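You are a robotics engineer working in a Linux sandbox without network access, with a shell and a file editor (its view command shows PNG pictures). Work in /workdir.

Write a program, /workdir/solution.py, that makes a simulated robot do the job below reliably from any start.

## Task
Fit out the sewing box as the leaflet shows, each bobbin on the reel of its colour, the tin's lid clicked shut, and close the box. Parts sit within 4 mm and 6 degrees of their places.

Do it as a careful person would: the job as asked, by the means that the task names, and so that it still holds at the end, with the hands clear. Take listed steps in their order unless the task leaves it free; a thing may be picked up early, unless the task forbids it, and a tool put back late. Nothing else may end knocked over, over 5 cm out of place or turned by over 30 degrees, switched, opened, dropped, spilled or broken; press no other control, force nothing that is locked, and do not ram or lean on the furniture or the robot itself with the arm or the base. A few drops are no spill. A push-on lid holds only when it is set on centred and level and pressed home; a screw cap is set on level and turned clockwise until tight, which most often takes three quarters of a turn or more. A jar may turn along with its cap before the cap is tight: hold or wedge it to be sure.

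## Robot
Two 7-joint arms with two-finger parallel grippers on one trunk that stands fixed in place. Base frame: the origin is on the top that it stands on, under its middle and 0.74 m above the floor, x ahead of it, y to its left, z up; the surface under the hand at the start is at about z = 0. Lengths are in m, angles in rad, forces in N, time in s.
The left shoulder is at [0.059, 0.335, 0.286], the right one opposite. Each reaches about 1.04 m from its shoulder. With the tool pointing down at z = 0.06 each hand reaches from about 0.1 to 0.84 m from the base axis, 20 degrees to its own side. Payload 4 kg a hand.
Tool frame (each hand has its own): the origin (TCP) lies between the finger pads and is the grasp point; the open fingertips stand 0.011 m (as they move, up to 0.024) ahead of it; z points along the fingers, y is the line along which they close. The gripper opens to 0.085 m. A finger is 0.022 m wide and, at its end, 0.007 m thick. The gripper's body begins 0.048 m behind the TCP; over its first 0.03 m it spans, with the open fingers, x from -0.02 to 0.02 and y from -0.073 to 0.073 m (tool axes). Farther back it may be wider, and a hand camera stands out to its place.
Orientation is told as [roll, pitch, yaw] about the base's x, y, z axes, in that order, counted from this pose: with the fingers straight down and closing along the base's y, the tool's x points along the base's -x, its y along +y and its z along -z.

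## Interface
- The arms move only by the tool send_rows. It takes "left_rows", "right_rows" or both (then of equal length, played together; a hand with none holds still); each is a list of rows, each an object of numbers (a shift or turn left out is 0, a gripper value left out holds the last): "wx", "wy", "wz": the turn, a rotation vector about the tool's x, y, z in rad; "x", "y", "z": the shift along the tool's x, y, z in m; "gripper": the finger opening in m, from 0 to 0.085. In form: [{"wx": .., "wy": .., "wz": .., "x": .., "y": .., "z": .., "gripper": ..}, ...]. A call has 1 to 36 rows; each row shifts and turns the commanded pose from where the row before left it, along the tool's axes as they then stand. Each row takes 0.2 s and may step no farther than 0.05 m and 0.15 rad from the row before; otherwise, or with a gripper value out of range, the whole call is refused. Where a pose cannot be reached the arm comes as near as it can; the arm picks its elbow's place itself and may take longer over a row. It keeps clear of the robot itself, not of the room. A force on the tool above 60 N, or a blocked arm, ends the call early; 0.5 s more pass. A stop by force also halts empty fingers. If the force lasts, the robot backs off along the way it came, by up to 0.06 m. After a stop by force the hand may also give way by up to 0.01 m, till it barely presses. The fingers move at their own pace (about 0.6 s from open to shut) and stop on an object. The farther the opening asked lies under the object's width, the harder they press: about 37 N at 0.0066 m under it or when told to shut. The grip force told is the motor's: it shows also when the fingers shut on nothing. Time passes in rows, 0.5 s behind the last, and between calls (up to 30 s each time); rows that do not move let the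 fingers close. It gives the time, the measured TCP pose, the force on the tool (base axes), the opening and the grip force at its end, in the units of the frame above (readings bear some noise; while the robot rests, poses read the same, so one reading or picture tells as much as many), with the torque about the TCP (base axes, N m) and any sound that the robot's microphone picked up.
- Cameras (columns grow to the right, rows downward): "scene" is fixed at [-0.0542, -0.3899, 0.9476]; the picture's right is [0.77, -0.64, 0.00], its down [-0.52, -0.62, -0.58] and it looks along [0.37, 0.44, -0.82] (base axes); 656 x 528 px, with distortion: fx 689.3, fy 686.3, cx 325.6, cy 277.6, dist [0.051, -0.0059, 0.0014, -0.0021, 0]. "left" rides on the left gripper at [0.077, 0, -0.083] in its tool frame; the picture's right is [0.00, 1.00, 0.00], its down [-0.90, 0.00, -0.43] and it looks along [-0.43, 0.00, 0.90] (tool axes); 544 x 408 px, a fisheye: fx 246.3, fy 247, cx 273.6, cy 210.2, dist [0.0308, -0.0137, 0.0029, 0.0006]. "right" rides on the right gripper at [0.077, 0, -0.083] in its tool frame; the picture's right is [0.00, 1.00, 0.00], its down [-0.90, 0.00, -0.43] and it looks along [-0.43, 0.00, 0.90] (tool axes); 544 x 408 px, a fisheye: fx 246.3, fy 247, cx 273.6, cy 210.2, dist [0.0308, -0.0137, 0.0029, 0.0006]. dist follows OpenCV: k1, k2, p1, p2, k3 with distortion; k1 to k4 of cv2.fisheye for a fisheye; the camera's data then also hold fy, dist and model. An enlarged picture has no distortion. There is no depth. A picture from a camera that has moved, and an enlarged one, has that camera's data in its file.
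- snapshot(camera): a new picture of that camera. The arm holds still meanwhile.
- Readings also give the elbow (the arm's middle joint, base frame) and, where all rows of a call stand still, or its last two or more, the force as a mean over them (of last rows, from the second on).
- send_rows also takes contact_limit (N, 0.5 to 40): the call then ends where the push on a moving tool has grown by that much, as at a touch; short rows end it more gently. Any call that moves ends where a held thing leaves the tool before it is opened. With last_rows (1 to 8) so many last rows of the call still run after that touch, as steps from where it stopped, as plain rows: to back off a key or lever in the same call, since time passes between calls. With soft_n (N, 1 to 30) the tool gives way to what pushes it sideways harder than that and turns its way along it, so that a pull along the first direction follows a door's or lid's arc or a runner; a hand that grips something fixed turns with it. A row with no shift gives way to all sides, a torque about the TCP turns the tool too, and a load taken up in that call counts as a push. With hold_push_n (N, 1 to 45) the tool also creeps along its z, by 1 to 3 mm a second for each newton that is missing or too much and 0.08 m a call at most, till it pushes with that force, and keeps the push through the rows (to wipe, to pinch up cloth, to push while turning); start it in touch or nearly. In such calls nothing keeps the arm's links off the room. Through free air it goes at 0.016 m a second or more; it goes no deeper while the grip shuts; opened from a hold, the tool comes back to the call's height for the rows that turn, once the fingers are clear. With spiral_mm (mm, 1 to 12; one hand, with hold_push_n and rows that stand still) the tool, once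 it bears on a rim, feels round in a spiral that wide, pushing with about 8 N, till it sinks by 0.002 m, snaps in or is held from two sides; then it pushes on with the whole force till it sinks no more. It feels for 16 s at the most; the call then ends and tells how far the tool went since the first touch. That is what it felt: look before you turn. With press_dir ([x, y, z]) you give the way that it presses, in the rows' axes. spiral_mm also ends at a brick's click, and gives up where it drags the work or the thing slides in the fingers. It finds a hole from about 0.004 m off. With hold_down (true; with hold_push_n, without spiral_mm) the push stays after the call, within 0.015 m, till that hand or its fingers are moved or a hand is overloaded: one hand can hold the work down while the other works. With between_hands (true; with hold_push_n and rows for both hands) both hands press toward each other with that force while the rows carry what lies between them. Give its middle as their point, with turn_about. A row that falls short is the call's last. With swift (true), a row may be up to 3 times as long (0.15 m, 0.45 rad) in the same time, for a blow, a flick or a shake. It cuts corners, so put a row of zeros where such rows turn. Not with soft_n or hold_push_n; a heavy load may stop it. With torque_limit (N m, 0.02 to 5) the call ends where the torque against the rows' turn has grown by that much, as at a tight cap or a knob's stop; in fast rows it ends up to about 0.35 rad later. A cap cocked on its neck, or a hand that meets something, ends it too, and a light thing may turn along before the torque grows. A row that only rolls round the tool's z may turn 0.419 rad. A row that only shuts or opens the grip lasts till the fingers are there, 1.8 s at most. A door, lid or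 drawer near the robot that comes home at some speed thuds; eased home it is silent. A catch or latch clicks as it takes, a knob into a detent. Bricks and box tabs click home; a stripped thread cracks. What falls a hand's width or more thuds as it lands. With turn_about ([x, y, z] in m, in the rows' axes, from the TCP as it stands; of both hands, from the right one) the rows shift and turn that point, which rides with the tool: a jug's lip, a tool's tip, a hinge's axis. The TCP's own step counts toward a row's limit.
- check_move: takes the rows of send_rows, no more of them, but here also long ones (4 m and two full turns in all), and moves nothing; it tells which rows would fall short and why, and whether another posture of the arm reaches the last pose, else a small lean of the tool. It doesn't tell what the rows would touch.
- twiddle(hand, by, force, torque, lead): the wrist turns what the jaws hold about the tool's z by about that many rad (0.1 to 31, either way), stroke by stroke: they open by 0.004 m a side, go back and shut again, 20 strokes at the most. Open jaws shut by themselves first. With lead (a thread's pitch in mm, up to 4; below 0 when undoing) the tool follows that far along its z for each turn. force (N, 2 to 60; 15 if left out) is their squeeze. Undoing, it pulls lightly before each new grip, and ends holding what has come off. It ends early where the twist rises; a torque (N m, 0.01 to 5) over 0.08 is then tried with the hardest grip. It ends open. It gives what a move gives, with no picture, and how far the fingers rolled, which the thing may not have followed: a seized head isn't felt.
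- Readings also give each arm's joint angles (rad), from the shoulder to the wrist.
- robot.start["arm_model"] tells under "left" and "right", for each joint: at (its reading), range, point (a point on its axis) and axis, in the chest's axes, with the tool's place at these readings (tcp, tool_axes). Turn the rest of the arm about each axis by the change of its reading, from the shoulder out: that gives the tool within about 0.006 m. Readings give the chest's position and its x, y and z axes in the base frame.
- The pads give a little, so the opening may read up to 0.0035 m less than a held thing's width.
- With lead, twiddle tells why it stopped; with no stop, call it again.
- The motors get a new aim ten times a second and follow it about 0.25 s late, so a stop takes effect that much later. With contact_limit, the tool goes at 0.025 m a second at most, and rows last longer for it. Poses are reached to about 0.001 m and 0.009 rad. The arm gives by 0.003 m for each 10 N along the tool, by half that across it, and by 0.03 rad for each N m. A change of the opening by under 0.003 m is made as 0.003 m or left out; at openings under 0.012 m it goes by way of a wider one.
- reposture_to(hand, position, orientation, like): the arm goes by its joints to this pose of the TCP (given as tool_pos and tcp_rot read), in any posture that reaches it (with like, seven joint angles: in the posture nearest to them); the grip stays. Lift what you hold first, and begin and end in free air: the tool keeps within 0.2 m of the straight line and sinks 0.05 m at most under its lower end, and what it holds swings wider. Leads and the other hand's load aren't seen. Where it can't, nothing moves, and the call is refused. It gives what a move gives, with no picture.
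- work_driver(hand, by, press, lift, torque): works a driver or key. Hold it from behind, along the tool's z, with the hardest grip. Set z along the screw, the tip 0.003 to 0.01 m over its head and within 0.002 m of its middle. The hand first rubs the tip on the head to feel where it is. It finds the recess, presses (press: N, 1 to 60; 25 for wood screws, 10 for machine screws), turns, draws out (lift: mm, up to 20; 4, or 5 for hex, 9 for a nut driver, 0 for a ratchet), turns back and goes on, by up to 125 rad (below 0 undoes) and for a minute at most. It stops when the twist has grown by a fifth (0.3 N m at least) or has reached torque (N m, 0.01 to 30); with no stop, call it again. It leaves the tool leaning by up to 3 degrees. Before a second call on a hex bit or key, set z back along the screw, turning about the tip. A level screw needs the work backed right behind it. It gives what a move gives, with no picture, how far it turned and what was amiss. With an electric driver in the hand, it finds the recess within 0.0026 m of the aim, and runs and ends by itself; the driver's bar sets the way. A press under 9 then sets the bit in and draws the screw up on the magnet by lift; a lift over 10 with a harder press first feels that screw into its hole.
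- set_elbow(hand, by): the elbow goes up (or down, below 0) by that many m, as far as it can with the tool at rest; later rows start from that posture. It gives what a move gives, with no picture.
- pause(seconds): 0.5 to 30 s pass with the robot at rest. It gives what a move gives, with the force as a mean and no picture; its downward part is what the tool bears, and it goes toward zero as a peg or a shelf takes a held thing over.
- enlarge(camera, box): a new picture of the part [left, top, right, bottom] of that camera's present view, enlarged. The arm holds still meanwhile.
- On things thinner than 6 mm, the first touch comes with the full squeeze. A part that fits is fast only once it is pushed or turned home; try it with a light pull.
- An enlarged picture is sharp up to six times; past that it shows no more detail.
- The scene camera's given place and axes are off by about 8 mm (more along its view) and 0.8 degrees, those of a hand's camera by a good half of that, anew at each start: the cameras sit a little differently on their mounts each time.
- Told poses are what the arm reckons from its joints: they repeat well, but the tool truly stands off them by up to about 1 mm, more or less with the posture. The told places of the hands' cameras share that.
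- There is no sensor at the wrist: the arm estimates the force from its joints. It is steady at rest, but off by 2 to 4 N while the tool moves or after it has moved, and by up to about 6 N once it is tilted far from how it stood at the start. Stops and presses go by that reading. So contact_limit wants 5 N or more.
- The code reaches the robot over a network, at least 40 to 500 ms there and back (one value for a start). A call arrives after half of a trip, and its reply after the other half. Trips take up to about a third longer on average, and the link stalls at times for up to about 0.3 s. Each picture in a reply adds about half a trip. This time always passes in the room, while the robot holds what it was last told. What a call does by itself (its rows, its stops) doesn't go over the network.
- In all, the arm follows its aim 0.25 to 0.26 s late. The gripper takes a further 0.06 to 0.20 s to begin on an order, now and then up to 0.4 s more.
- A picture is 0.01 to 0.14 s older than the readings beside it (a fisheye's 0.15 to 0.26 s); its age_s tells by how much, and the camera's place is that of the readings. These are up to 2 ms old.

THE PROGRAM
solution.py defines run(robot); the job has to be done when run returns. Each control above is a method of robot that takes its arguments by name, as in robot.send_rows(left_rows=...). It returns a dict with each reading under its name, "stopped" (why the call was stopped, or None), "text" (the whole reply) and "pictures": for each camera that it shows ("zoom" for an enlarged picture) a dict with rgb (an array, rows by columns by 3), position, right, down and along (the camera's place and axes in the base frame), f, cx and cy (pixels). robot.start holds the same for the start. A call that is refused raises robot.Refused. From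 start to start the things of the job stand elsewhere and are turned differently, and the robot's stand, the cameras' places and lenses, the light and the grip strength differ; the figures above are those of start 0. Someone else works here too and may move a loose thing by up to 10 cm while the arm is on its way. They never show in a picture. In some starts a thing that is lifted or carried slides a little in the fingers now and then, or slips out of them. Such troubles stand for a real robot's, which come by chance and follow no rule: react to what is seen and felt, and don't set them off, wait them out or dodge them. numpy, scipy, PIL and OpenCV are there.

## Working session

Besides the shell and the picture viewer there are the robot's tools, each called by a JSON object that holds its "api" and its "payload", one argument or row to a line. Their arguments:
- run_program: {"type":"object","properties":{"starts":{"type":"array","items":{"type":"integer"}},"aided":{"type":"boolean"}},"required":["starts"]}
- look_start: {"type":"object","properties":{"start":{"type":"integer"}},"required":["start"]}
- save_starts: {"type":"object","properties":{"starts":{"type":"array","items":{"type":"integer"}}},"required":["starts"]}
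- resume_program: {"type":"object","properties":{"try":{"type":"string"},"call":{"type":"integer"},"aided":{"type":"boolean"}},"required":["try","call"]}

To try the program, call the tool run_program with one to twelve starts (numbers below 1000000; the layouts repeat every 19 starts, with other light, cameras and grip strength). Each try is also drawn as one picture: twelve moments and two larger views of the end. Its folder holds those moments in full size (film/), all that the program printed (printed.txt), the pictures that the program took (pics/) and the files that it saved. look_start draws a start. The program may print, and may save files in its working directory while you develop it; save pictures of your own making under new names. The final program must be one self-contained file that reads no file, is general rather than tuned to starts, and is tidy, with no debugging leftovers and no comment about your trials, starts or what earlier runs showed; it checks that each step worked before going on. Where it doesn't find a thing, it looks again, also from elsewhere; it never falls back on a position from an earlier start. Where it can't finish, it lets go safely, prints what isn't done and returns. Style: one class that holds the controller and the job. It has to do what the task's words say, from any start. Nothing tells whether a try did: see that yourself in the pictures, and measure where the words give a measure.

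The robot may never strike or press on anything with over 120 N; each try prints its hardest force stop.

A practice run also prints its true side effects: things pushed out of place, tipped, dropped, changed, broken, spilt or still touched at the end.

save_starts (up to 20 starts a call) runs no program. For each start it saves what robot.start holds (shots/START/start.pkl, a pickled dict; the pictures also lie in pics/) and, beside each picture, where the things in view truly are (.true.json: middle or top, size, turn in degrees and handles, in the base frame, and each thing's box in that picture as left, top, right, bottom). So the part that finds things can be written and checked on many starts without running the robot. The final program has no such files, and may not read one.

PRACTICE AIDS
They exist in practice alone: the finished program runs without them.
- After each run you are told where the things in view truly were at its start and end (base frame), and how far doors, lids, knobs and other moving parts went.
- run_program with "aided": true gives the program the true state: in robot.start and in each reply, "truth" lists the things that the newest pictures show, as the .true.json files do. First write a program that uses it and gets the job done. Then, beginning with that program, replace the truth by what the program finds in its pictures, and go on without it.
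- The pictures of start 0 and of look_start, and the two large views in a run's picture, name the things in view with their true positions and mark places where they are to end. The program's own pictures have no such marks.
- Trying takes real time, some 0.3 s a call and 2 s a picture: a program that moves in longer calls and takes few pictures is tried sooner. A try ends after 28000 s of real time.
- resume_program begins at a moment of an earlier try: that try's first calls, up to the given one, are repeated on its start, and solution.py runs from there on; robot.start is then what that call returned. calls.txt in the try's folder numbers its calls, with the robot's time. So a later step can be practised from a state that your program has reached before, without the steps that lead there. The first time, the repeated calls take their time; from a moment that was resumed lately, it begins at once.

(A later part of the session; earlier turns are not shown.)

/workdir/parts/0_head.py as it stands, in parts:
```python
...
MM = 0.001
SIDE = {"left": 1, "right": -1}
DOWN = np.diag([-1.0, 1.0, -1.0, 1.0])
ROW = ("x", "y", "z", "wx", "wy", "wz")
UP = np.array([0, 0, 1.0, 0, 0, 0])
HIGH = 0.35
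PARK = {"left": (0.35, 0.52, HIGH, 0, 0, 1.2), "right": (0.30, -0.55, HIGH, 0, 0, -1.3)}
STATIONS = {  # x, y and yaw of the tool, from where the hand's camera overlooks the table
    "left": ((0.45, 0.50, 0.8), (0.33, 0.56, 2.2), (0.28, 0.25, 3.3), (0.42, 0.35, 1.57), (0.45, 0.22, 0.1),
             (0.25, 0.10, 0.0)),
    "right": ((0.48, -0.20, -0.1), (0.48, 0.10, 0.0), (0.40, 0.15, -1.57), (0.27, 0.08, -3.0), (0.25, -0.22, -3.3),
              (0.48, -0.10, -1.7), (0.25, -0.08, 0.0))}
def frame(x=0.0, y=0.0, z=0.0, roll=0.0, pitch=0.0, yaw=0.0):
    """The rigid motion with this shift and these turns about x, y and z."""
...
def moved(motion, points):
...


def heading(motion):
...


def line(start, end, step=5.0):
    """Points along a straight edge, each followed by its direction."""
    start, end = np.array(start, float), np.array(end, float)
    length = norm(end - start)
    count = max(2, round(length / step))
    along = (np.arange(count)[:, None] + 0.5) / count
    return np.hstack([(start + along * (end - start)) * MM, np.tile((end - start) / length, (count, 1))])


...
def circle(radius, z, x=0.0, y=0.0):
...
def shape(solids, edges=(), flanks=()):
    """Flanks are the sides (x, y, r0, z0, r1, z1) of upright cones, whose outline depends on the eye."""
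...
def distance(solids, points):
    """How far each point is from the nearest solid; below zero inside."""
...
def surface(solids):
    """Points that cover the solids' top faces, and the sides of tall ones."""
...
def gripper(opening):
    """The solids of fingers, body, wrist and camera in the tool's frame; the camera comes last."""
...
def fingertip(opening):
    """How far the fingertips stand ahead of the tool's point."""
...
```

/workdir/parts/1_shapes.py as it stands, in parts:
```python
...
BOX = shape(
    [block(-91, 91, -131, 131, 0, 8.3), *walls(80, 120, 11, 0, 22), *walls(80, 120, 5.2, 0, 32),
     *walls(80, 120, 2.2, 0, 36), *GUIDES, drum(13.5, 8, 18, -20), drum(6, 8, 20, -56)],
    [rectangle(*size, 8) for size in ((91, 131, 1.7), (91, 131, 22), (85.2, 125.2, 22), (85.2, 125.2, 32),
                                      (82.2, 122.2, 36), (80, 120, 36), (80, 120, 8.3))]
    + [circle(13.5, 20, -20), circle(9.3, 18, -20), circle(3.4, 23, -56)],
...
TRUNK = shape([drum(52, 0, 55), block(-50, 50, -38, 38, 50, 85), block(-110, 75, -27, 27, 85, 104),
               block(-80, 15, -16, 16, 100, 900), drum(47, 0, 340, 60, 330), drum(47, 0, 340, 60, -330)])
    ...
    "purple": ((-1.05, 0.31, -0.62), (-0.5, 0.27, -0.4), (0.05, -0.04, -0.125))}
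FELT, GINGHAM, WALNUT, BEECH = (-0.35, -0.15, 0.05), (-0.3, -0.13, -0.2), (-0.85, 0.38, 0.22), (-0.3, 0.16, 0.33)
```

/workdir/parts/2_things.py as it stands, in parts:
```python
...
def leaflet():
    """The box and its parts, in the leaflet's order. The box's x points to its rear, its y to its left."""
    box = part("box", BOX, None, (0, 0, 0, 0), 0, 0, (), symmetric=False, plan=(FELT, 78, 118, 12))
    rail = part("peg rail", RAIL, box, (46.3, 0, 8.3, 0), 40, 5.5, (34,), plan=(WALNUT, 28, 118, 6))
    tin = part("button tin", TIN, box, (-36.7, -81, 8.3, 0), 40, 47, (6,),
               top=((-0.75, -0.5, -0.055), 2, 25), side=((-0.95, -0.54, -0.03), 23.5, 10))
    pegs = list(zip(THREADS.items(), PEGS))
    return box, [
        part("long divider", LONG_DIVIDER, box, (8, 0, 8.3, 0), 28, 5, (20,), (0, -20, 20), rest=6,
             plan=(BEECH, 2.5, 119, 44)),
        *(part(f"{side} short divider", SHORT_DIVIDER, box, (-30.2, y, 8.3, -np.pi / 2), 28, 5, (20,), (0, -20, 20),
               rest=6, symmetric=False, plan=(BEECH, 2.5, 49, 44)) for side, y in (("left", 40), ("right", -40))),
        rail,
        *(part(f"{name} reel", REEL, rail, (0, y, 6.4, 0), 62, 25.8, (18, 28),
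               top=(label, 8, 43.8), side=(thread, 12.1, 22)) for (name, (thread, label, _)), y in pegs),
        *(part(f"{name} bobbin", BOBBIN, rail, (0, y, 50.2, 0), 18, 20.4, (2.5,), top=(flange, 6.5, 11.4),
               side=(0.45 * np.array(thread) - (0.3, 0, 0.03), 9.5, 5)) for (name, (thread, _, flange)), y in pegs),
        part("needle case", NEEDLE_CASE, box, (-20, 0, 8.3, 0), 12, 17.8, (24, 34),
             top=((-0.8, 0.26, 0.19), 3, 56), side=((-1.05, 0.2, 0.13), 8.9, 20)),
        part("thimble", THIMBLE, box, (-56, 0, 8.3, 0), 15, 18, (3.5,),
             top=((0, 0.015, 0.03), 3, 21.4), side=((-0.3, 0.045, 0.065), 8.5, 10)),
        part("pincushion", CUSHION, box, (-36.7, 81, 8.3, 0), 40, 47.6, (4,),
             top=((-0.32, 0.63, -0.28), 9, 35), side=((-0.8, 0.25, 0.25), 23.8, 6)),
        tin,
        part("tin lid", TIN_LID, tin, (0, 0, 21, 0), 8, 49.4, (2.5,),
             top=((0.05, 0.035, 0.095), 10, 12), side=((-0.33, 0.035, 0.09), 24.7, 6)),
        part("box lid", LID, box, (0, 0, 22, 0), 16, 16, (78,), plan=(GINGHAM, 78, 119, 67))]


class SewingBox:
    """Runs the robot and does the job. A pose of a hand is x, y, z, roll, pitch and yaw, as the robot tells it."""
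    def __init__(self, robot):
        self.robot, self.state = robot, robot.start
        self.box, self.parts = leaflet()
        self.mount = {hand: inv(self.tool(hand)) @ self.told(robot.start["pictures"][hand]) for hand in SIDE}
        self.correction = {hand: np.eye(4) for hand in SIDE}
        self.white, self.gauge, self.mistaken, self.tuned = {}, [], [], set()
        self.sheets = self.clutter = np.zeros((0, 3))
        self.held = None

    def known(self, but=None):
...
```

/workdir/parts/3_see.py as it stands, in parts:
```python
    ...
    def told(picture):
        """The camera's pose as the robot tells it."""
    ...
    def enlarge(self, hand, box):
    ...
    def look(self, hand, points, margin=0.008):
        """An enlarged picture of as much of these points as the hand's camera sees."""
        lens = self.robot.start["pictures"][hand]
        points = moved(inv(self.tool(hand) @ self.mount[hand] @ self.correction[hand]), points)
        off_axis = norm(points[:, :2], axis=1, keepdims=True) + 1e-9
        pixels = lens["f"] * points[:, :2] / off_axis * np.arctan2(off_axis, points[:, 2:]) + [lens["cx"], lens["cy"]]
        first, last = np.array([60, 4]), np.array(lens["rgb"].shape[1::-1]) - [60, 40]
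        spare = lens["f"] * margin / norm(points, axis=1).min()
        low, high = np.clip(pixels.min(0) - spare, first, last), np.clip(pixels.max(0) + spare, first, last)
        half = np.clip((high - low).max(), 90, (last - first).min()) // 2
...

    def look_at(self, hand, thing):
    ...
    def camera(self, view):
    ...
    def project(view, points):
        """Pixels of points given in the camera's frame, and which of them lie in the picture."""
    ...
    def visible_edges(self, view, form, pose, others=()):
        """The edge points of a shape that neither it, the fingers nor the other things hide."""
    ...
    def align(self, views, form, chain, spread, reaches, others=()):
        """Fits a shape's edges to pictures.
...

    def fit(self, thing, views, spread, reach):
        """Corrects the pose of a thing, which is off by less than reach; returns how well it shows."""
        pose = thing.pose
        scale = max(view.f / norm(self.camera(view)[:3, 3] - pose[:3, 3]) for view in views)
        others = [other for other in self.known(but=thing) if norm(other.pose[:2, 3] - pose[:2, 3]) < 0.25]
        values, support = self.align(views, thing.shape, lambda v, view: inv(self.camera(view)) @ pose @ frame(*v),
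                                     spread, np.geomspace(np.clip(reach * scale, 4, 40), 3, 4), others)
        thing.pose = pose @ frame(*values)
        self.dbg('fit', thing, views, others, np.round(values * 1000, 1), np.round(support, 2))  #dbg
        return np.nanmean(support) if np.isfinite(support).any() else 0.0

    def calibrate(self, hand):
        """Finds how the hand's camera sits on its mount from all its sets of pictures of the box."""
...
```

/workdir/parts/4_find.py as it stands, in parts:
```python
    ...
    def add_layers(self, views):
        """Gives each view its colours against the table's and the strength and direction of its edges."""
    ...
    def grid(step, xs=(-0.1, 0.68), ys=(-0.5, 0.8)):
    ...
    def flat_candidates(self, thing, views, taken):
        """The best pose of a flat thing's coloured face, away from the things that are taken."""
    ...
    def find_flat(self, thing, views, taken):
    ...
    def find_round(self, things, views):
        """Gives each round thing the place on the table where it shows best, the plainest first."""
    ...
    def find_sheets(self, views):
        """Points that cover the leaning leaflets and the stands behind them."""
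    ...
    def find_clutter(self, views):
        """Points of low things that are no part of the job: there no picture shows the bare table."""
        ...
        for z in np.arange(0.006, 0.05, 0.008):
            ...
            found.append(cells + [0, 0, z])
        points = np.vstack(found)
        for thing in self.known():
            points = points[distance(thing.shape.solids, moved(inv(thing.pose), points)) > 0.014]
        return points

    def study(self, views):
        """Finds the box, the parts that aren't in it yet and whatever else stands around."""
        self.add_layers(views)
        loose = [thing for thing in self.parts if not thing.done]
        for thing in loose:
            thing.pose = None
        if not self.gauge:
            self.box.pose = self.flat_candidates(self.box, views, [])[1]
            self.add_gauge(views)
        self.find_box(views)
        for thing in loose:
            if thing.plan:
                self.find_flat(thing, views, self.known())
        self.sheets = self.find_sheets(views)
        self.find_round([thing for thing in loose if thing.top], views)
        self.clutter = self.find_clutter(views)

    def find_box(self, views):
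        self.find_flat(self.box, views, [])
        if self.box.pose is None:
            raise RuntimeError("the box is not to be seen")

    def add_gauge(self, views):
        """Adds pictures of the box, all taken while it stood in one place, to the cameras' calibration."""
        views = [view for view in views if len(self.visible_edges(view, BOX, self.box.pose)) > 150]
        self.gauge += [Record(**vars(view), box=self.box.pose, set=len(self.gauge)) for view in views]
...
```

View /tmp/a.png

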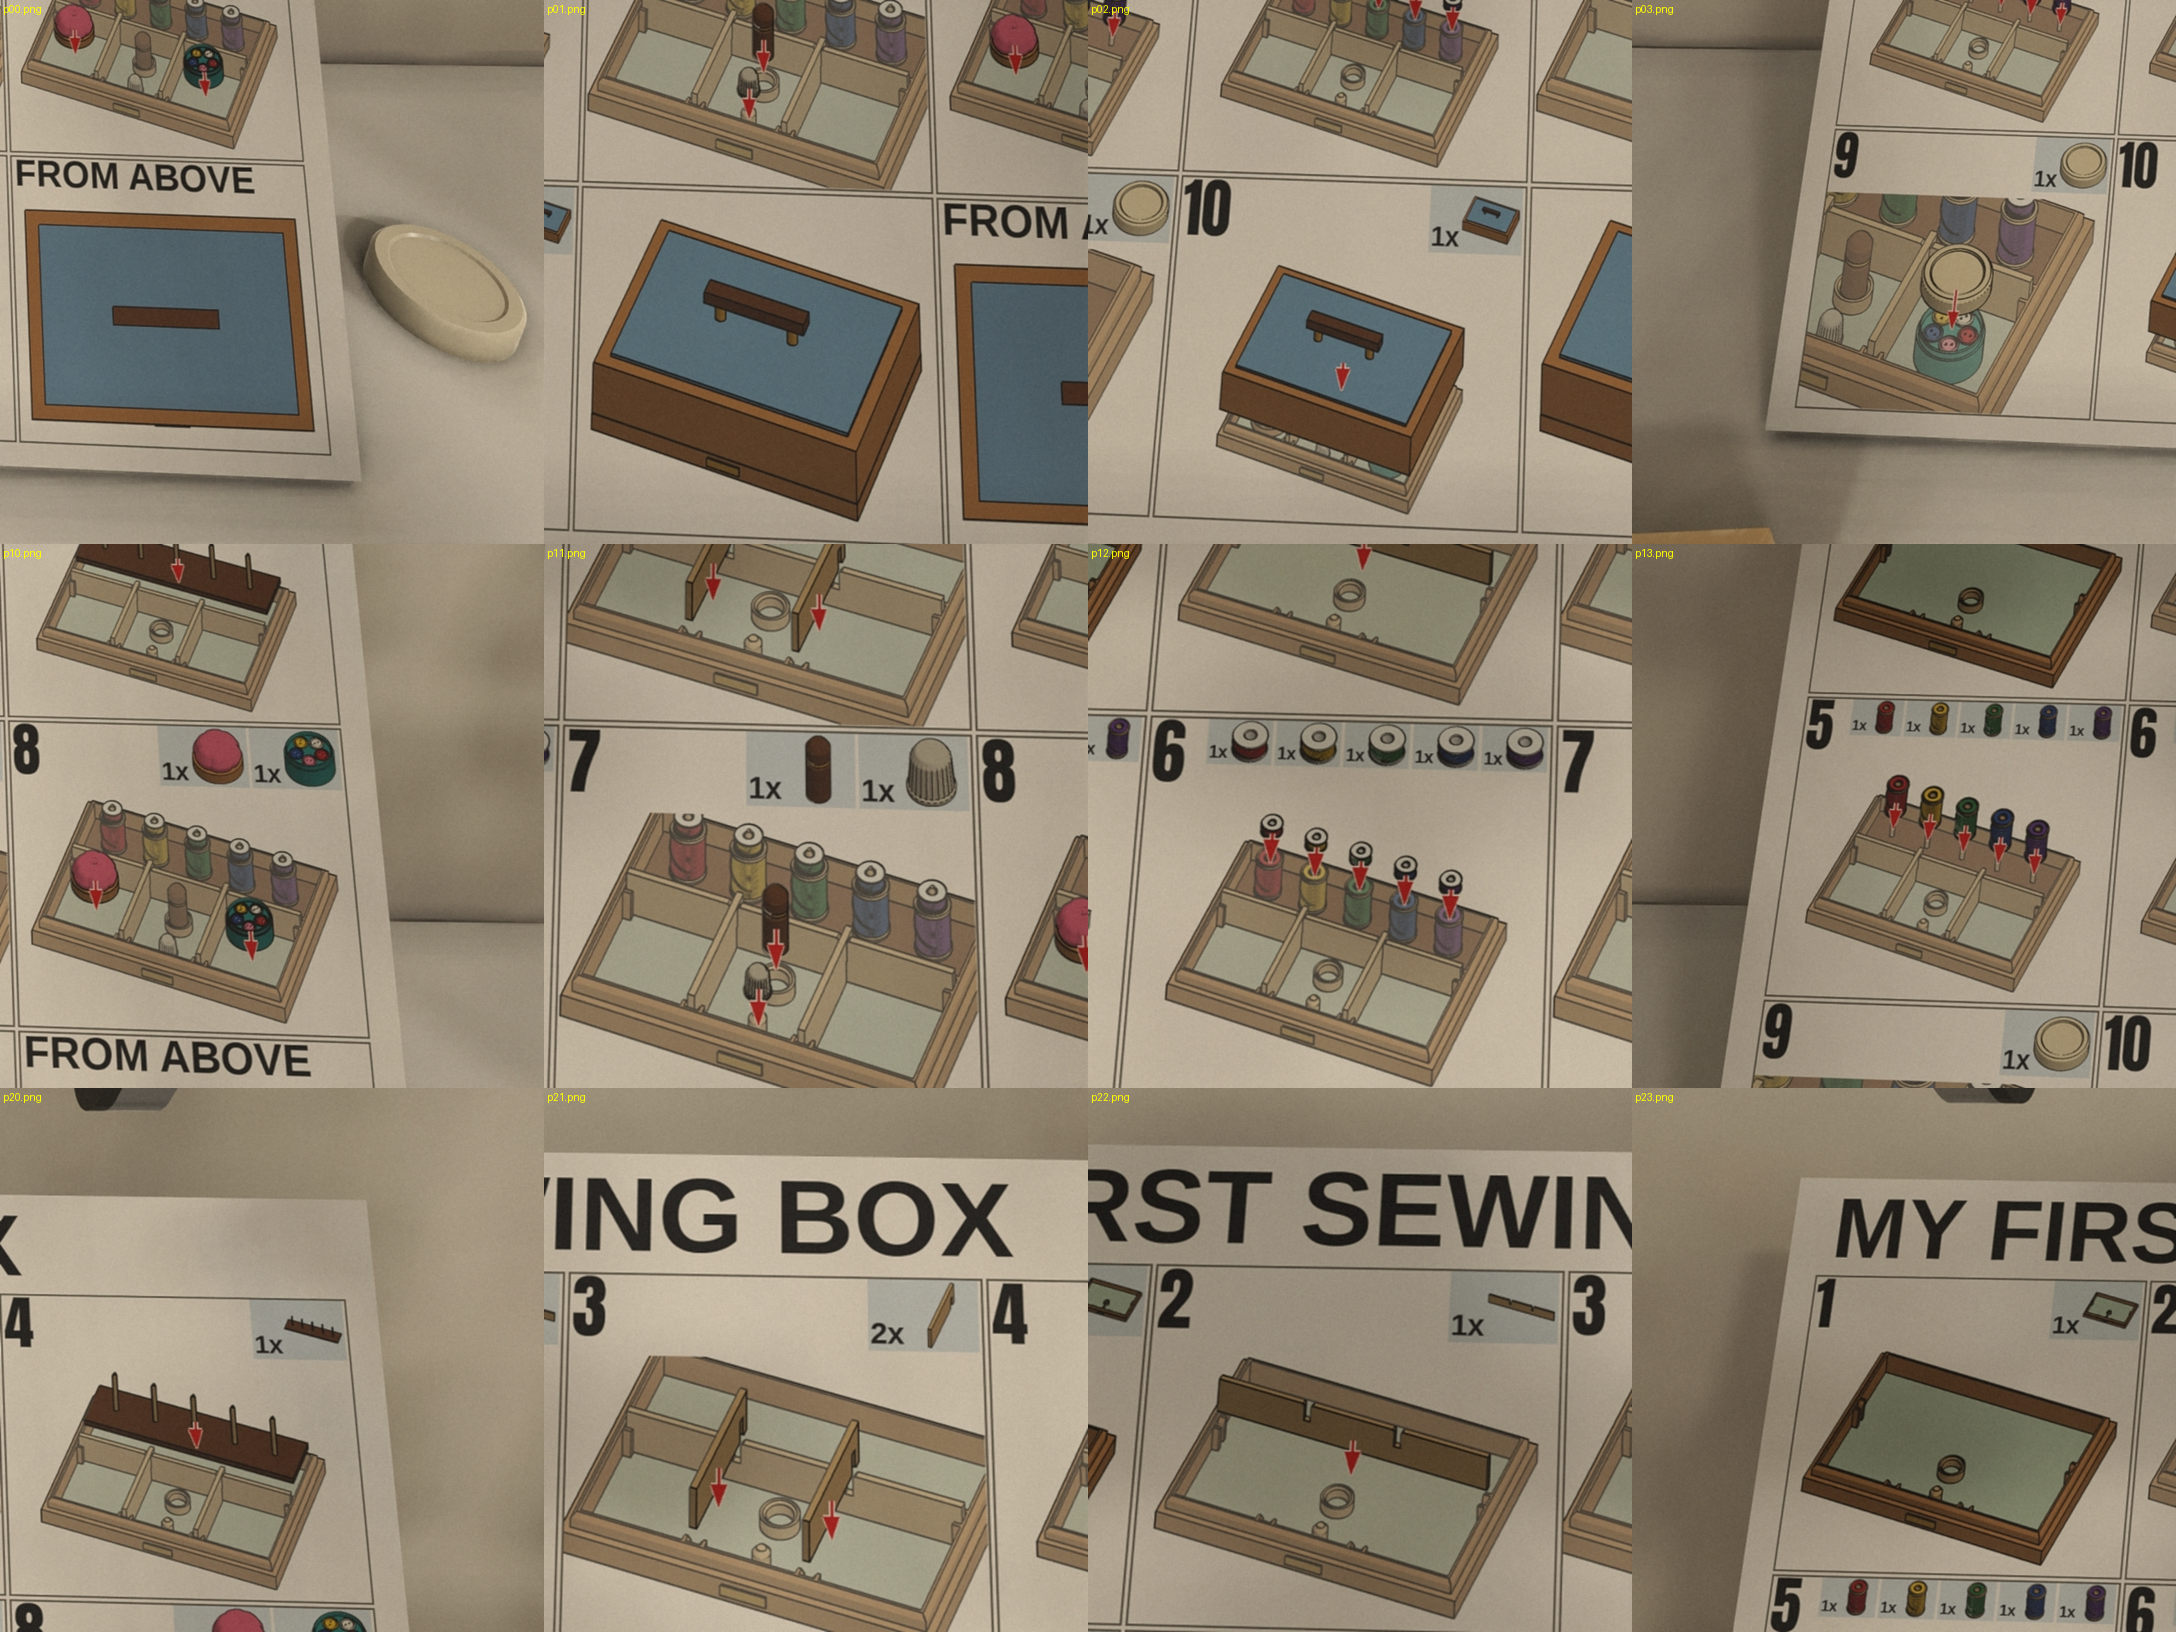

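```bash
cd /workdir && python3 - <<'E'
import re
def sub(f,a,b,n=1):
    s=open(f).read(); assert s.count(a)>=1,(f,a); open(f,'w').write(s.replace(a,b) if n==0 else s.replace(a,b,n))
sub('parts/1_shapes.py','FELT, GINGHAM, WALNUT, BEECH = (-0.35, -0.15, 0.05), (-0.3, -0.13, -0.2), (-0.85, 0.38, 0.22), (-0.3, 0.16, 0.33)',
 'FELT, GINGHAM, WALNUT, BEECH = (-0.15, -0.1, 0.01), (-0.22, -0.05, -0.09), (-0.75, 0.26, 0.19), (-0.33, 0.16, 0.22)')
sub('parts/0_head.py','def line(start',
'''def tool_at(pose):
    """The tool's frame for a pose of a hand."""
    return frame(*pose) @ DOWN


def pose_of(tool, near):
    """The pose of a hand that has this tool frame, with the yaw that is nearest to near."""
    roll, pitch, yaw = Rotation.from_matrix((tool @ DOWN)[:3, :3]).as_euler("xyz")
    return np.array([*tool[:3, 3], roll, pitch, near + (yaw - near + np.pi) % (2 * np.pi) - np.pi])


def backed(pose, length):
    """The pose after drawing back along the fingers."""
    return pose - length * np.r_[tool_at(pose)[:3, 2], 0, 0, 0]


def steps(way, length, angle):
    """The poses of a way, filled in so that no step is longer or turns more than this."""
    poses = [np.array(way[0], float)]
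    for goal in way[1:]:
        change = goal - poses[-1]
        count = int(max(norm(change[:3]) / length, abs(change[3:]).sum() / angle)) + 1
        poses += list(np.linspace(poses[-1], goal, count + 1)[1:])
    return poses


def arm(hand, tool):
    """The wrist's bearing and distance from the shoulder, and its bend when the elbow is up."""
    x, y, z = tool[:3, 3] - 0.3095 * tool[:3, 2] - [0.06, SIDE[hand] * 0.33, 0.286]
    bearing, span = np.arctan2(y, x), norm([x, y, z])
    dip = np.arccos(np.clip((span ** 2 + 0.3143 ** 2 - 0.4208 ** 2) / (2 * 0.3143 * span), -1, 1)) - np.arcsin(z / span)
    return bearing, span, np.arccos(frame(pitch=dip, yaw=bearing)[:3, 0] @ tool[:3, 2])


def middle_yaw(hand, tool):
    """The yaw at which the arm's last joint stands in the middle of its range."""
    return arm(hand, tool)[0] + SIDE[hand] * np.pi


def strain(hand, pose):
    """How near a pose is to the arm's limits: 0 where it is easy, over 1 where it is out of reach."""
    bearing, span, bend = arm(hand, tool_at(pose))
    return max(0, (0.32 - span) / 0.068, (span - 0.64) / 0.08, (bend - 1.7) / 0.3,
               (abs(pose[5] - bearing - SIDE[hand] * np.pi) - 2.2) / 0.8)


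def line(start''')
sub('parts/3_see.py','''    def fit(self, thing, views, spread, reach):
        """Corrects the pose of a thing, which is off by less than reach; returns how well it shows."""
        pose = thing.pose
''','''    def fit(self, thing, views, spread, reach, axes=None):
        """Corrects the pose of a thing, which is off by less than reach; returns how well it shows.

        spread tells how far it may shift along and turn about its own axes, or those given.
        """
        pose = thing.pose
        axes = pose if axes is None else axes
''')
sub('parts/3_see.py','''        values, support = self.align(views, thing.shape, lambda v, view: inv(self.camera(view)) @ pose @ frame(*v),
                                     spread, np.geomspace(np.clip(reach * scale, 4, 40), 3, 4), others)
        thing.pose = pose @ frame(*values)
''','''        local = inv(axes) @ pose
        values, support = self.align(views, thing.shape,
                                     lambda values, view: inv(self.camera(view)) @ axes @ frame(*values) @ local,
                                     spread, np.geomspace(np.clip(reach * scale, 4, 40), 3, 4), others)
        thing.pose = axes @ frame(*values) @ local
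''')
sub('parts/4_find.py','''        points = np.vstack(found)
        for thing in self.known():
            points = points[distance(thing.shape.solids, moved(inv(thing.pose), points)) > 0.014]
        return points
''','''        points, covered = np.vstack(found), [(thing, moved(thing.pose, thing.shape.surface)) for thing in self.known()]
        apart = cKDTree(np.vstack([cover for _, cover in covered])[:, :2]).query(points[:, :2])[0] > 0.018
        racks = [cover * [1, 1, 0] + [0, 0, 0.02] for thing, cover in covered if thing.rest and not thing.done]
        return np.vstack([points[apart], *racks])
''')
s=open('parts/4_find.py').read()
i=s.index('    def study(self, views):')
s=s[:i]+'''    def study(self, views):
        """Finds the parts that aren't in the box yet and whatever else stands around."""
        loose = [thing for thing in self.parts if not thing.done]
        for thing in loose:
            thing.pose = None
        for thing in loose:
            if thing.plan:
                self.find_flat(thing, views, self.known())
        self.sheets = self.find_sheets(views)
        self.find_round([thing for thing in loose if thing.top], views)
        self.clutter = self.find_clutter(views)

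    def find_box(self, views):
        self.find_flat(self.box, views, [])
        if self.box.pose is None:
            raise RuntimeError("the box is not to be seen")

    def add_gauge(self, views):
        """Adds pictures of the box, all taken while it stood in one place, to the cameras' calibration."""
        views = [view for view in views if len(self.visible_edges(view, BOX, self.box.pose)) > 150]
        self.gauge += [Record(**vars(view), box=self.box.pose, set=len(self.gauge)) for view in views]
        for hand in {view.hand for view in views}:
            self.calibrate(hand)

'''
open('parts/4_find.py','w').write(s)
sub('parts/2_things.py','(46.3, 0, 8.3, 0), 40, 5.5, (34,)','(48.5, 0, 8.3, 0), 40, 5.5, (36,)')
sub('parts/2_things.py','18, (3.5,),','18, (3.5, 8, 11),')
sub('parts/2_things.py','47.6, (4,),','47.6, (4, 9, 14),')
sub('parts/2_things.py','40, 47, (6,),','40, 47, (5, 9, 14),')
sub('parts/2_things.py','self.white, self.gauge, self.mistaken, self.tuned = {}, [], [], set()','self.white, self.gauge, self.mistaken = {}, [], []')
sub('parts/2_things.py','        self.held = None\n','        self.wall = 0.70\n        self.held = None\n')
open('parts/3_see.py','a').write('\n')
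E
cat > parts/5_move.py <<'E'
    # Moving

    def tool(self, hand):
        return tool_at([*self.state[f"{hand}_tool_pos"], *self.state[f"{hand}_tcp_rot"]])

    def opening(self, hand):
        return self.state[f"{hand}_gripper_width"]

    def pose(self, hand):
        tool = self.tool(hand)
        return pose_of(tool, middle_yaw(hand, tool) - SIDE[hand] * self.state[f"{hand}_joint angles"][6])

    def rows(self, hand, way, length, angle):
        tools = [tool_at(pose) for pose in steps([self.pose(hand), *way], length, angle)]
        changes = [inv(a) @ b for a, b in zip(tools, tools[1:])]
        return [dict(zip(ROW, map(float, [*change[:3, 3], *Rotation.from_matrix(change[:3, :3]).as_rotvec()])))
                for change in changes]

    def send(self, hand, rows, **options):
        """Plays rows; returns why the robot stopped, if it did."""
        self.state = self.robot.send_rows(**{f"{hand}_rows": rows}, **options)
        self.dbg('send', hand, len(rows), options)  #dbg
        if self.held:
            self.held.thing.pose = self.tool(self.held.hand) @ self.held.grip
            if self.opening(self.held.hand) < self.held.opening - 2.5 * MM:
                thing, self.held = self.held.thing, None
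                raise RuntimeError(f"the {thing.name} has slipped out of the fingers")
        return self.state["stopped"]

    def move(self, hand, way, length=0.04, opening=None):
        """Follows a way through free air and comes to rest."""
        rows = self.rows(hand, way, length, 0.13) + [{"x": 0.0}]
        if opening is not None:
            rows[0]["gripper"] = float(opening)
        for first in range(0, len(rows), 36):
            stopped = self.send(hand, rows[first:first + 36])
            if stopped:
                raise RuntimeError(f"the {hand} arm was stopped: {stopped}")
        if norm(self.pose(hand)[:3] - way[-1][:3]) > 0.012:
            raise RuntimeError(f"the {hand} arm fell short of its goal")

    def settle(self, hand, goal, within=0.3 * MM):
        """Goes straight to a pose nearby and takes out what the joints lag behind."""
        for _ in range(4):
            error = goal - self.pose(hand)
            if max(norm(error[:3]), 0.12 * norm(error[3:])) < within:
                break
            self.move(hand, [goal], 0.02)
        self.dbg('settle', np.round((self.pose(hand) - goal) * 1000, 1))  #dbg

    def feel(self, hand, goal, length, force=7):
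        """Goes to a pose in steps of this length until it touches; returns how far it fell short."""
        start = self.pose(hand)
        rows = self.rows(hand, [goal], max(length, norm(goal[:3] - start[:3]) / 34), 0.05)
        self.send(hand, rows + [{"x": 0.0}], contact_limit=force)
        return (self.pose(hand) - goal)[:3] @ (start - goal)[:3] / norm((start - goal)[:3])

    def set_fingers(self, hand, opening):
        self.send(hand, [{"gripper": float(np.clip(opening, 0, 0.085))}, {"x": 0.0}])

    def reaches(self, hand, way):
        """Asks the robot whether the arm can follow this way."""
        text = self.robot.check_move(**{f"{hand}_rows": self.rows(hand, way, 0.3, 1.0)[:36]})["text"]
        self.dbg('check', hand, text)  #dbg
        return "every row is in reach" in text

    def travel(self, hand, goal, opening=None):
        """Takes a hand to a pose on a clear way, after parking the other one."""
        for other in SIDE:
            if other != hand and norm(self.pose(other)[:3] - PARK[other][:3]) > 0.02:
                self.move(other, self.way_to(other, np.array(PARK[other])))
        self.move(hand, self.way_to(hand, np.array(goal, float)), opening=opening)

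    def way_to(self, hand, goal):
        load = self.held if self.held and self.held.hand == hand else None
        way = self.route(hand, self.pose(hand), goal, self.obstacles(load and load.thing), load)
        if way is None:
            raise RuntimeError(f"the {hand} hand has no clear way")
        return way

    def stand_ready(self, hand):
        """Lifts an empty hand and gives its arm the plain posture, with the elbow up and the wrist unwound."""
        pose = self.pose(hand)
        self.move(hand, [pose + max(0, HIGH - pose[2]) * UP], opening=0.085)
        goal = np.array([0.42, SIDE[hand] * 0.28, HIGH + 0.03, 0, 0, SIDE[hand] * 0.8])
        bearing = arm(hand, tool_at(goal))[0]
        like = [-SIDE[hand] * bearing, 0.4, 0, 1.5, 0, 1.3, np.pi - SIDE[hand] * (goal[5] - bearing)]
        self.state = self.robot.reposture_to(hand=hand, position=goal[:3].tolist(), orientation=goal[3:].tolist(),
                                             like=[float(angle) for angle in like])
        self.dbg('send', hand, 'reposture', {})  #dbg

E
cat > parts/6_plan.py <<'E'
    # Planning

    def obstacles(self, but=None):
        """Points that cover all that a hand must keep clear of."""
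        fence = self.grid(0.025, (0, 0.6), (-0.8, 0.8)).reshape(-1, 3)
        return np.vstack([TRUNK.surface, self.sheets, self.clutter, fence[:, [2, 1, 0]] + [0.70, 0, 0],
                          fence[:, [1, 2, 0]] + [0, self.wall, 0],
                          *(moved(thing.pose, thing.shape.surface) for thing in self.known(but))])

    @staticmethod
    def clearance(solids, place, points, enough=0.025):
        """How far the solids keep from the points."""
        points = moved(inv(place), points)
        low, high = (solids[:, :3] - solids[:, 3:6]).min(0), (solids[:, :3] + solids[:, 3:6]).max(0)
        points = points[((points > low - enough) & (points < high + enough)).all(1)]
        return distance(solids, points).min(initial=enough)

    def room(self, pose, points, load=None, opening=0.085):
        """How far a hand and its load keep from the points."""
        tool = tool_at(pose)
        room = self.clearance(gripper(load.thing.width if load else opening), tool, points)
        return min(room, self.clearance(load.thing.shape.solids, tool @ load.grip, points)) if load else room

    def route(self, hand, start, goal, points, load=None):
        """The shortest of some simple ways between two poses that is within reach and keeps clear."""
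        ways = [[goal]]
        for height in (0.16, 0.24, HIGH):
            up, over = (pose + max(0, height - pose[2]) * UP for pose in (start, goal))
            twist = np.mean([pose[5] - middle_yaw(hand, tool_at(pose)) for pose in (start, goal)])
            ways += [[up, over, goal], [up, goal], [over, goal]]
            for x, y in ((0.33, 0.0), (0.38, 0.25), (0.33, 0.48), (0.28, -0.15)):
                via = np.r_[x, SIDE[hand] * y, (up + over)[2:] / 2]
                via[5] = middle_yaw(hand, tool_at(via)) + twist
                ways += [[up, via, over, goal], [via, over, goal], [up, via, goal]]
        ways.sort(key=lambda way: norm(np.diff([start, *way], axis=0)[:, :3], axis=1).sum())
        ends = [(pose[:3], self.room(pose, points, load) - MM) for pose in (start, goal)]
        limit = max(1, strain(hand, start), strain(hand, goal)) + 0.01
        for margin in (0.024, 0.008):
            for way in ways:
                poses = steps([start, *way], 0.02, 0.15)
                if all(strain(hand, pose) < limit for pose in poses) and all(
                        self.room(pose, points, load) > min(margin, *(room + 0.05 * norm(pose[:3] - end)
                                                                      for end, room in ends)) for pose in poses):
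                    return way
        return None

    @staticmethod
    def holds(thing, tilt):
        """Tool frames that hold a thing, in its own frame; a tilted pad meets it with its lower corner."""
        pad = DOWN @ frame(7 * MM * np.sign(tilt), 0, -fingertip(thing.width))
        return [frame(shift, 0, tip + 4 * MM * abs(np.sin(tilt)), pitch=tilt) @ pad
                for tip, shift in product(thing.tips, thing.shifts)]

    def stances(self, thing, place, hold, points, spare):
        """For each hand the turns about the thing's axis at which it can take this hold there, best first."""
        found = {hand: [] for hand in SIDE}
        points = points[norm(points[:, :2] - place[:2, 3], axis=1) < 0.15 + points[:, 2]]
        solids = gripper(thing.width + spare)
        for turn in np.pi * (np.array([0.5, -0.5]) if thing.plan else np.arange(24) / 12):
            tool = place @ frame(yaw=turn) @ hold
            lowest = moved(tool, np.array([[x * MM, 0, fingertip(thing.width)] for x in (-11, 11)]))[:, 2].min()
            near = points[points[:, 2] > lowest - 3 * MM]
            room = min(self.clearance(solids[:-2], tool, near, 0.012), self.clearance(solids[-2:], tool, near) - 0.004)
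            for hand in SIDE if room > MM else ():
                pose = pose_of(tool, middle_yaw(hand, tool))
                effort = max(strain(hand, pose), strain(hand, backed(pose, HOVER)))
                if effort < 1:
                    found[hand].append(Record(turn=turn, pose=pose, room=room, cost=effort ** 2 + 4 * MM / room))
        return {hand: sorted(options, key=lambda option: option.cost) for hand, options in found.items()}

    def options(self, thing, target, tilt):
        """Ways to take a thing to the target with the tool tilted by this much, each with a cost."""
        points, found = self.obstacles(thing), []
        for rank, hold in enumerate(self.holds(thing, tilt)):
            picks = self.stances(thing, thing.pose, hold, points, SPARE)
            puts = self.stances(thing, target, hold, points, RELEASE)
            for hand in SIDE:
                busy = norm(self.pose(hand)[:3] - PARK[hand][:3]) > 0.02
                for pick, put in product(picks[hand][:6], puts[hand][:6]):
                    if thing.symmetric or pick.turn == put.turn:
                        cost = (pick.cost + put.cost + 0.15 * rank + 2 * abs(tilt) - 0.1 * busy
                                + 0.04 * (abs(pick.pose[5] - put.pose[5]) + abs(pick.pose[5] - self.pose(hand)[5])))
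                        found.append(Record(hand=hand, hold=frame(yaw=put.turn) @ hold, spin=pick.turn - put.turn,
                                            pick=pick.pose, put=put.pose, cost=cost, room=min(pick.room, put.room)))
        return found

    @staticmethod
    def way_out(pose):
        """How a thing is lifted: straight up at first, then back along the fingers."""
        return [pose + 0.025 * UP, backed(pose + 0.025 * UP, HOVER - 0.015)]

    @staticmethod
    def above(pose, target):
        """The pose that holds a thing over its target, clear of all that the box holds."""
        return pose + max(0.03, 0.105 - target[2, 3]) * UP

    def workable(self, thing, target, plan):
        """Whether the whole way of a plan is clear and within the arm's reach."""
        hand, load = plan.hand, Record(thing=thing, grip=inv(plan.hold))
        points, hover, out = self.obstacles(thing), backed(plan.pick, HOVER), self.way_out(plan.pick)
        over, leave = self.above(plan.put, target), backed(plan.put, HOVER)
        sweeps = (([hover, plan.pick], None, SPARE), (out, load, 0), ([over, plan.put], None, 0),
                  ([plan.put, leave], None, RELEASE))
        if any(self.room(pose, points, carried, thing.width + spare) < MM
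               for way, carried, spare in sweeps for pose in steps(way, 0.015, 1)):
            return False
        there = self.route(hand, self.pose(hand), hover, self.obstacles())
        across = there and self.route(hand, out[-1], over, points, load)
        return bool(across) and self.reaches(hand, [*there, plan.pick, *out, *across, plan.put, leave])

    def plan(self, thing, target, tilts=(0, 0.25, 0.5, 0.75)):
        """The best way to take a thing to the target, with as little tilt as will do; None if there is none."""
        found = []
        for tilt in tilts:
            found += [plan for signed in {tilt, -tilt} for plan in self.options(thing, target, signed)]
            found.sort(key=lambda plan: plan.cost)
            failed = []
            for plan in found:
                if plan.cost > 2.5 + 4 * tilt and tilt < tilts[-1]:
                    break
                if not any(other.hand == plan.hand and norm(other.pick - plan.pick) + norm(other.put - plan.put) < 0.2
                           for other in failed):
                    self.dbg('plan', thing.name, plan.hand, np.round(plan.pick, 3), np.round(plan.put, 3), round(plan.cost, 2), round(plan.room, 4))  #dbg
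                    if self.workable(thing, target, plan):
                        return plan
                    failed.append(plan)
                    plan.cost = np.inf
                if len(failed) > 7:
                    break
            found = [plan for plan in found if plan.cost < np.inf]
        return None

    def free_spots(self, thing):
        """Places on the table where a thing can stand for a while, the roomiest within easy reach first."""
        cells = self.grid(0.02, (0.2, 0.5), (-0.2, 0.25)).reshape(-1, 3)
        room = cKDTree(self.obstacles(thing)[:, :2]).query(cells[:, :2])[0]
        spots = []
        for index in np.argsort(0.1 * norm(cells - [0.33, 0, 0], axis=1) - np.minimum(room, 0.08)):
            clear = room[index] > norm(thing.shape.surface[:, :2], axis=1).max() + 0.012
            if clear and all(norm(cells[index] - spot[:3, 3]) > 0.06 for spot in spots):
                spots.append(frame(*cells[index]))
        return spots[:3]

E
cat > parts/7_job.py <<'E'
    # The job

    def survey(self):
        """Overlooks the table with both hands' cameras and finds all that stands on it."""
        views = []
        for hand, stations in STATIONS.items():
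            for x, y, yaw in stations:
                self.travel(hand, (x, y, HIGH, 0, 0, yaw), 0.085)
                views += [self.enlarge(hand, (left, 8, left + 260, 268)) for left in (22, 262)]
        self.add_layers(views)
        self.dbg('survey', views)  #dbg
        if not self.gauge:
            self.box.pose = self.flat_candidates(self.box, views, [])[1]
            self.add_gauge(views)
            self.find_box(views)
            for view in self.gauge:
                view.box = self.box.pose
            for hand in reversed(SIDE):
                self.tune(hand)
        self.find_box(views)
        self.study(views)
        lid = self.parts[-1]
        if lid.pose is not None:
            self.wall = max(self.wall, moved(lid.pose, lid.shape.surface)[:, 1].max() + 0.006)

    def tune(self, hand):
        """Calibrates a hand's camera more closely, from low over the box."""
        views = []
        for twist in (-2.0, -0.7, 0.7, 2.0):
            pose = np.r_[self.box.pose[:2, 3], 0.13, 0, 0, 0]
            pose[5] = middle_yaw(hand, tool_at(pose)) + SIDE[hand] * twist
            pose[:2] += 0.05 * np.array([np.cos(pose[5]), np.sin(pose[5])])
            self.travel(hand, pose)
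            views.append(self.look_at(hand, self.box))
        self.add_gauge(views)

    def track(self, thing, views, spread, reach):
        """Corrects the pose of a thing and takes along all that sits in or on it."""
        before = thing.pose
        support = self.fit(thing, views, spread, reach)
        if support < 0.45:
            thing.pose = before
            raise RuntimeError(f"the {thing.name} isn't where it was")
        carried = [thing]
        for other in self.parts:
            if other.done and any(other.base is base for base in carried):
                other.pose = thing.pose @ inv(before) @ other.pose
                carried.append(other)

    def pick(self, thing, plan):
        hand = plan.hand
        self.travel(hand, backed(plan.pick, HOVER), thing.width + SPARE)
        thing.pose = thing.pose @ frame(yaw=plan.spin)
        self.track(thing, [self.look_at(hand, thing)], self.sliding(thing), 0.004)
        goal = pose_of(thing.pose @ plan.hold, plan.pick[5])
        self.settle(hand, backed(goal, min(HOVER, thing.shape.surface[:, 2].max() + thing.pose[2, 3] - goal[2] + 0.035)))
        if self.feel(hand, goal, 0.005) > 0.003:
            raise RuntimeError(f"something is in the way of the grip on the {thing.name}")
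        self.settle(hand, goal, 0.5 * MM)
        self.set_fingers(hand, 0)
        if not thing.width - 4.5 * MM < self.opening(hand) < thing.width + 3 * MM:
            raise RuntimeError(f"the grip on the {thing.name} has failed")
        thing.pose = self.tool(hand) @ inv(plan.hold)
        self.fit(thing, [self.look_at(hand, thing)], (0.001, 0.001, 0.0002, 1e-4, 1e-4, 0.01), 0.002)
        self.held = Record(thing=thing, hand=hand, grip=inv(self.tool(hand)) @ thing.pose, opening=self.opening(hand))
        self.move(hand, self.way_out(self.pose(hand)), 0.015)

    @staticmethod
    def sliding(thing):
        """How a thing that stands on something may be off its known pose."""
        return (0.002, 0.002, 0.0003, 1e-4, 1e-4, 0.02) if thing.plan else (0.002, 0.002)

    def check_grip(self):
        """Looks how the held thing now sits between the pads."""
        held = self.held
        tool = self.tool(held.hand)
        support = self.fit(held.thing, [self.look_at(held.hand, held.thing)], (0.001, 0.0002, 0.003, 1e-4, 0.02),
                           0.003, tool)
        held.thing.pose = tool @ held.grip

    def aim(self, thing, hand):
        """Looks where the thing's place now is."""
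        views = [self.look_at(hand, self.box)]
        self.track(self.box, views, (0.002, 0.002, 0.001, 0.002, 0.002, 0.01), 0.004)
        if thing.base is not self.box:
            self.track(thing.base, [self.look_at(hand, thing.base)], self.sliding(thing.base), 0.002)
        return thing.base.pose @ thing.place

    def put(self, thing, plan):
        hand = plan.hand
        self.travel(hand, self.above(plan.put, thing.base.pose @ thing.place))
        self.check_grip()
        goal = pose_of(self.aim(thing, hand) @ inv(self.held.grip), plan.put[5])
        self.settle(hand, goal + (thing.entry + 0.006) * UP)
        self.check_grip()
        goal = pose_of(self.aim(thing, hand) @ inv(self.held.grip), plan.put[5])
        self.settle(hand, goal + (thing.entry + 0.003) * UP)
        for height in [h for h in (thing.entry - 0.007, 0.004) if h > 0.003] + [-0.0005]:
            short = self.feel(hand, goal + height * UP, 0.001 if height != 0.004 else 0.003)
            self.dbg('lower', round(height, 4), np.round((self.pose(hand) - goal) * 1000, 1))  #dbg
            if short + height > 0.003 and self.state["stopped"]:
                raise RuntimeError(f"the {thing.name} doesn't go home")
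        if thing.name == "tin lid":
            self.feel(hand, goal - 0.012 * UP, 0.0007, 30)
            self.feel(hand, goal, 0.003, 30)
        self.release(hand)
        thing.pose = thing.base.pose @ thing.place
        self.fit(thing, [self.look_at(hand, thing)], (0.002, 0.002, 0.001, 1e-4, 1e-4, 0.01), 0.003)
        thing.done = True

    def release(self, hand):
        thing, self.held = self.held.thing, None
        self.set_fingers(hand, thing.width + RELEASE)
        self.move(hand, [backed(self.pose(hand), HOVER)], 0.015)

    def set_aside(self, thing):
        """Takes a thing that is hard to get at to a free place."""
        for spot in self.free_spots(thing):
            plan = self.plan(thing, spot)
            if plan:
                self.pick(thing, plan)
                self.travel(plan.hand, self.above(plan.put, spot))
                goal = pose_of(spot @ inv(self.held.grip), plan.put[5])
                self.settle(plan.hand, goal + 0.012 * UP, MM)
                self.feel(plan.hand, goal - MM * UP, 0.001)
                self.release(plan.hand)
                thing.pose = frame(*thing.pose[:2, 3], yaw=heading(thing.pose))
                return
        raise RuntimeError(f"no hand can get at the {thing.name}")

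    def fit_in(self, thing):
        self.dbg('part', thing.name)  #dbg
        if thing.pose is None:
            raise RuntimeError(f"the {thing.name} is not to be seen")
        plan = self.plan(thing, thing.base.pose @ thing.place)
        if plan is None:
            self.set_aside(thing)
            plan = self.plan(thing, thing.base.pose @ thing.place)
        self.pick(thing, plan)
        self.put(thing, plan)

    def run(self):
        if not self.dbg('resume'):  #dbg
            for hand in SIDE:
                self.stand_ready(hand)
            self.survey()
        for thing in self.parts:
            if not thing.done:
                self.fit_in(thing)
        for hand in SIDE:
            self.travel(hand, PARK[hand])
#DBGMETHOD


def run(robot):
    SewingBox(robot).run()
E
sed -i 's/^HIGH = 0.35$/HIGH = 0.35\nHOVER = 0.08  # how far a hand stands back from a thing to look at it\nSPARE, RELEASE = 0.012, 0.008  # how much wider than a thing the fingers open to take it and to leave it/' parts/0_head.py
cat > dev/dbg.txt <<'E'

    def dbg(self, kind, *a):
        import pickle, os, time
        d = self.__dict__.setdefault('_d', Record(n=0, t0=time.time(), log=open('log.txt', 'w', buffering=1), saved=0))
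        np.set_printoptions(suppress=True, linewidth=200)
        if kind == 'resume':
            if RESUME is None:
                return False
            self.__dict__.update(pickle.loads(RESUME))
            for t, u in zip([self.box, *self.parts], [leaflet()[0], *leaflet()[1]]):
                t.__dict__.update({k: v for k, v in vars(u).items() if k not in ('pose', 'done', 'base')})
            return True
        if kind == 'send':
            h, s = a[0], self.state
            extra = ' | '.join(l for l in s['text'].split('\n') if l.strip() and not l.startswith(('left_', 'right_', 'chest', 'time')))
            print(f"   [{s['time']:.1f}] {h[0]} {a[1]} {a[2] or ''}", np.round(self.pose(h), 4), 'F', s[h + '_ft_force'], 'w', s[h + '_gripper_width'],
                  'j', np.round(s[h + '_joint angles'], 1), 'STOP ' + str(s['stopped']) if s['stopped'] else '', extra[:400], file=d.log)
            return
        if kind == 'survey':
            pickle.dump(([Record(**{k: (v if k != 'image' else None) for k, v in vars(w).items() if k not in ('tint', 'slant')},
                                 jpg=cv2.imencode('.jpg', np.clip(w.image * 255 + .5, 0, 255).astype(np.uint8), [cv2.IMWRITE_JPEG_QUALITY, 98, cv2.IMWRITE_JPEG_SAMPLING_FACTOR, cv2.IMWRITE_JPEG_SAMPLING_FACTOR_444])[1]) for w in a[0]], self.mount), open(f'survey{d.saved}.pkl', 'wb'))
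            d.saved += 1
            return
        if kind == 'part':
            keep = {k: v for k, v in vars(self).items() if k not in ('robot', 'state', '_d', 'gauge', 'lens')}
            shapes = [t.shape for t in (self.box, *self.parts)]
            for t in (self.box, *self.parts): t.shape = None
            keep['gauge'] = [0]
            open(f"state_{self.state['time']:07.1f}.pkl", 'wb').write(pickle.dumps(keep))
            for t, s in zip((self.box, *self.parts), shapes): t.shape = s
            print(f"=== {a[0]} t={self.state['time']:.1f} real={time.time() - d.t0:.0f}", file=d.log)
            return
        if kind == 'fit':
            thing, views, others, values, support = a
            if len(views) > 3:
                return
            d.n += 1
            print(f'  fit#{d.n}', thing.name, values, support, 'at', np.round(thing.pose[:3, 3] * 1000, 1), round(np.degrees(heading(thing.pose)) - 90, 2), file=d.log)
            for k, v in enumerate(views):
                e = self.visible_edges(v, thing.shape, thing.pose, others)
                im = np.clip(v.image * (200 / max(np.percentile(v.image, 95), .2)), 0, 255).astype(np.uint8)
                for u in self.project(v, moved(inv(self.camera(v)) @ thing.pose, e[:, :3]))[0]:
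                    cv2.circle(im, (int(u[0] * 16), int(u[1] * 16)), 14, (0, 255, 255), -1, cv2.LINE_AA, 4)
                cv2.imwrite(f'f{d.n:03d}{"abc"[k] if k else ""}.jpg', im[..., ::-1])
            return
        if kind == 'check':
            a = (a[0], 'ok' if 'every row is in reach' in a[1] else a[1][:400])
        print(' ', kind, *a, file=d.log)
E
cat > build.py <<'E'
"""python3 build.py [final] [resume=STATE.pkl] -> solution.py"""
import glob,sys,re
src=''.join(open(f).read() for f in sorted(glob.glob('/workdir/parts/*.py')))
if 'final' in sys.argv:
    out=[];dedent=None
    for l in src.split('\n'):
        ind=len(l)-len(l.lstrip())
        if dedent is not None:
            if l.strip() and ind<=dedent: dedent=None
            elif l.strip(): l=l[4:]
        if l.endswith('#dbg'):
            if l.split('  #dbg')[0].rstrip().endswith(':'): dedent=ind
            continue
        if l!='#DBGMETHOD': out.append(l)
    src='\n'.join(out)
else:
    res=[a[7:] for a in sys.argv if a.startswith('resume=')]
    src=src.replace('#DBGMETHOD\n',open('/workdir/dev/dbg.txt').read())+'\nRESUME = '+(repr(open(res[0],'rb').read()) if res else 'None')+'\n'
compile(src,'solution.py','exec')
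open('/workdir/solution.py','w').write(src); print(src.count('\n'),'lines')
E
python3 - <<'E'
def sub(f,a,b):
    s=open(f).read(); assert s.count(a)>=1,(f,a); open(f,'w').write(s.replace(a,b))
sub('/workdir/parts/3_see.py','''        lens = self.robot.start["pictures"][hand]
''','''        lens = self.lens[hand]
''')
sub('/workdir/parts/3_see.py','''lens["f"] * points[:, :2] / off_axis * np.arctan2(off_axis, points[:, 2:]) + [lens["cx"], lens["cy"]]''','''lens.f * points[:, :2] / off_axis * np.arctan2(off_axis, points[:, 2:]) + lens.centre''')
sub('/workdir/parts/3_see.py','''np.array(lens["rgb"].shape[1::-1]) - [60, 40]''','''lens.size - [60, 40]''')
sub('/workdir/parts/3_see.py','''spare = lens["f"] * margin''','''spare = lens.f * margin''')
sub('/workdir/parts/2_things.py','''        self.mount = {hand: inv(self.tool(hand)) @ self.told(robot.start["pictures"][hand]) for hand in SIDE}
''','''        self.mount, self.lens = {}, {}
        if 'left' in robot.start.get('pictures', {}):  #dbg
            for hand in SIDE:
                picture = robot.start["pictures"][hand]
                self.mount[hand] = inv(self.tool(hand)) @ self.told(picture)
                self.lens[hand] = Record(f=picture["f"], centre=np.array([picture["cx"], picture["cy"]]),
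                                         size=np.array(picture["rgb"].shape[1::-1]))
''')
sub('/workdir/dev/dbg.txt',", 'gauge', 'lens')",", 'gauge')")
E
python3 build.py; python3 - <<'E'
import pickle
s=pickle.load(open('/workdir/shots/0/start.pkl','rb'))
print({k:v for k,v in s['pictures']['left'].items() if k!='rgb'})
E
```

```text
1149 lines
{'position': array([0.4329, 0.1889, 0.3343]), 'right': array([-1.8e-03,  1.0e+00, -3.0e-04]), 'down': array([0.9023, 0.0017, 0.4311]), 'along': array([ 4.311e-01,  5.000e-04, -9.023e-01]), 'f': 246.3, 'cx': 273.6, 'cy': 210.2, 'fy': 247.0, 'dist': array([ 0.0308, -0.0137,  0.0029,  0.0006]), 'model': 'fisheye', 'age_s': 0.171}
```

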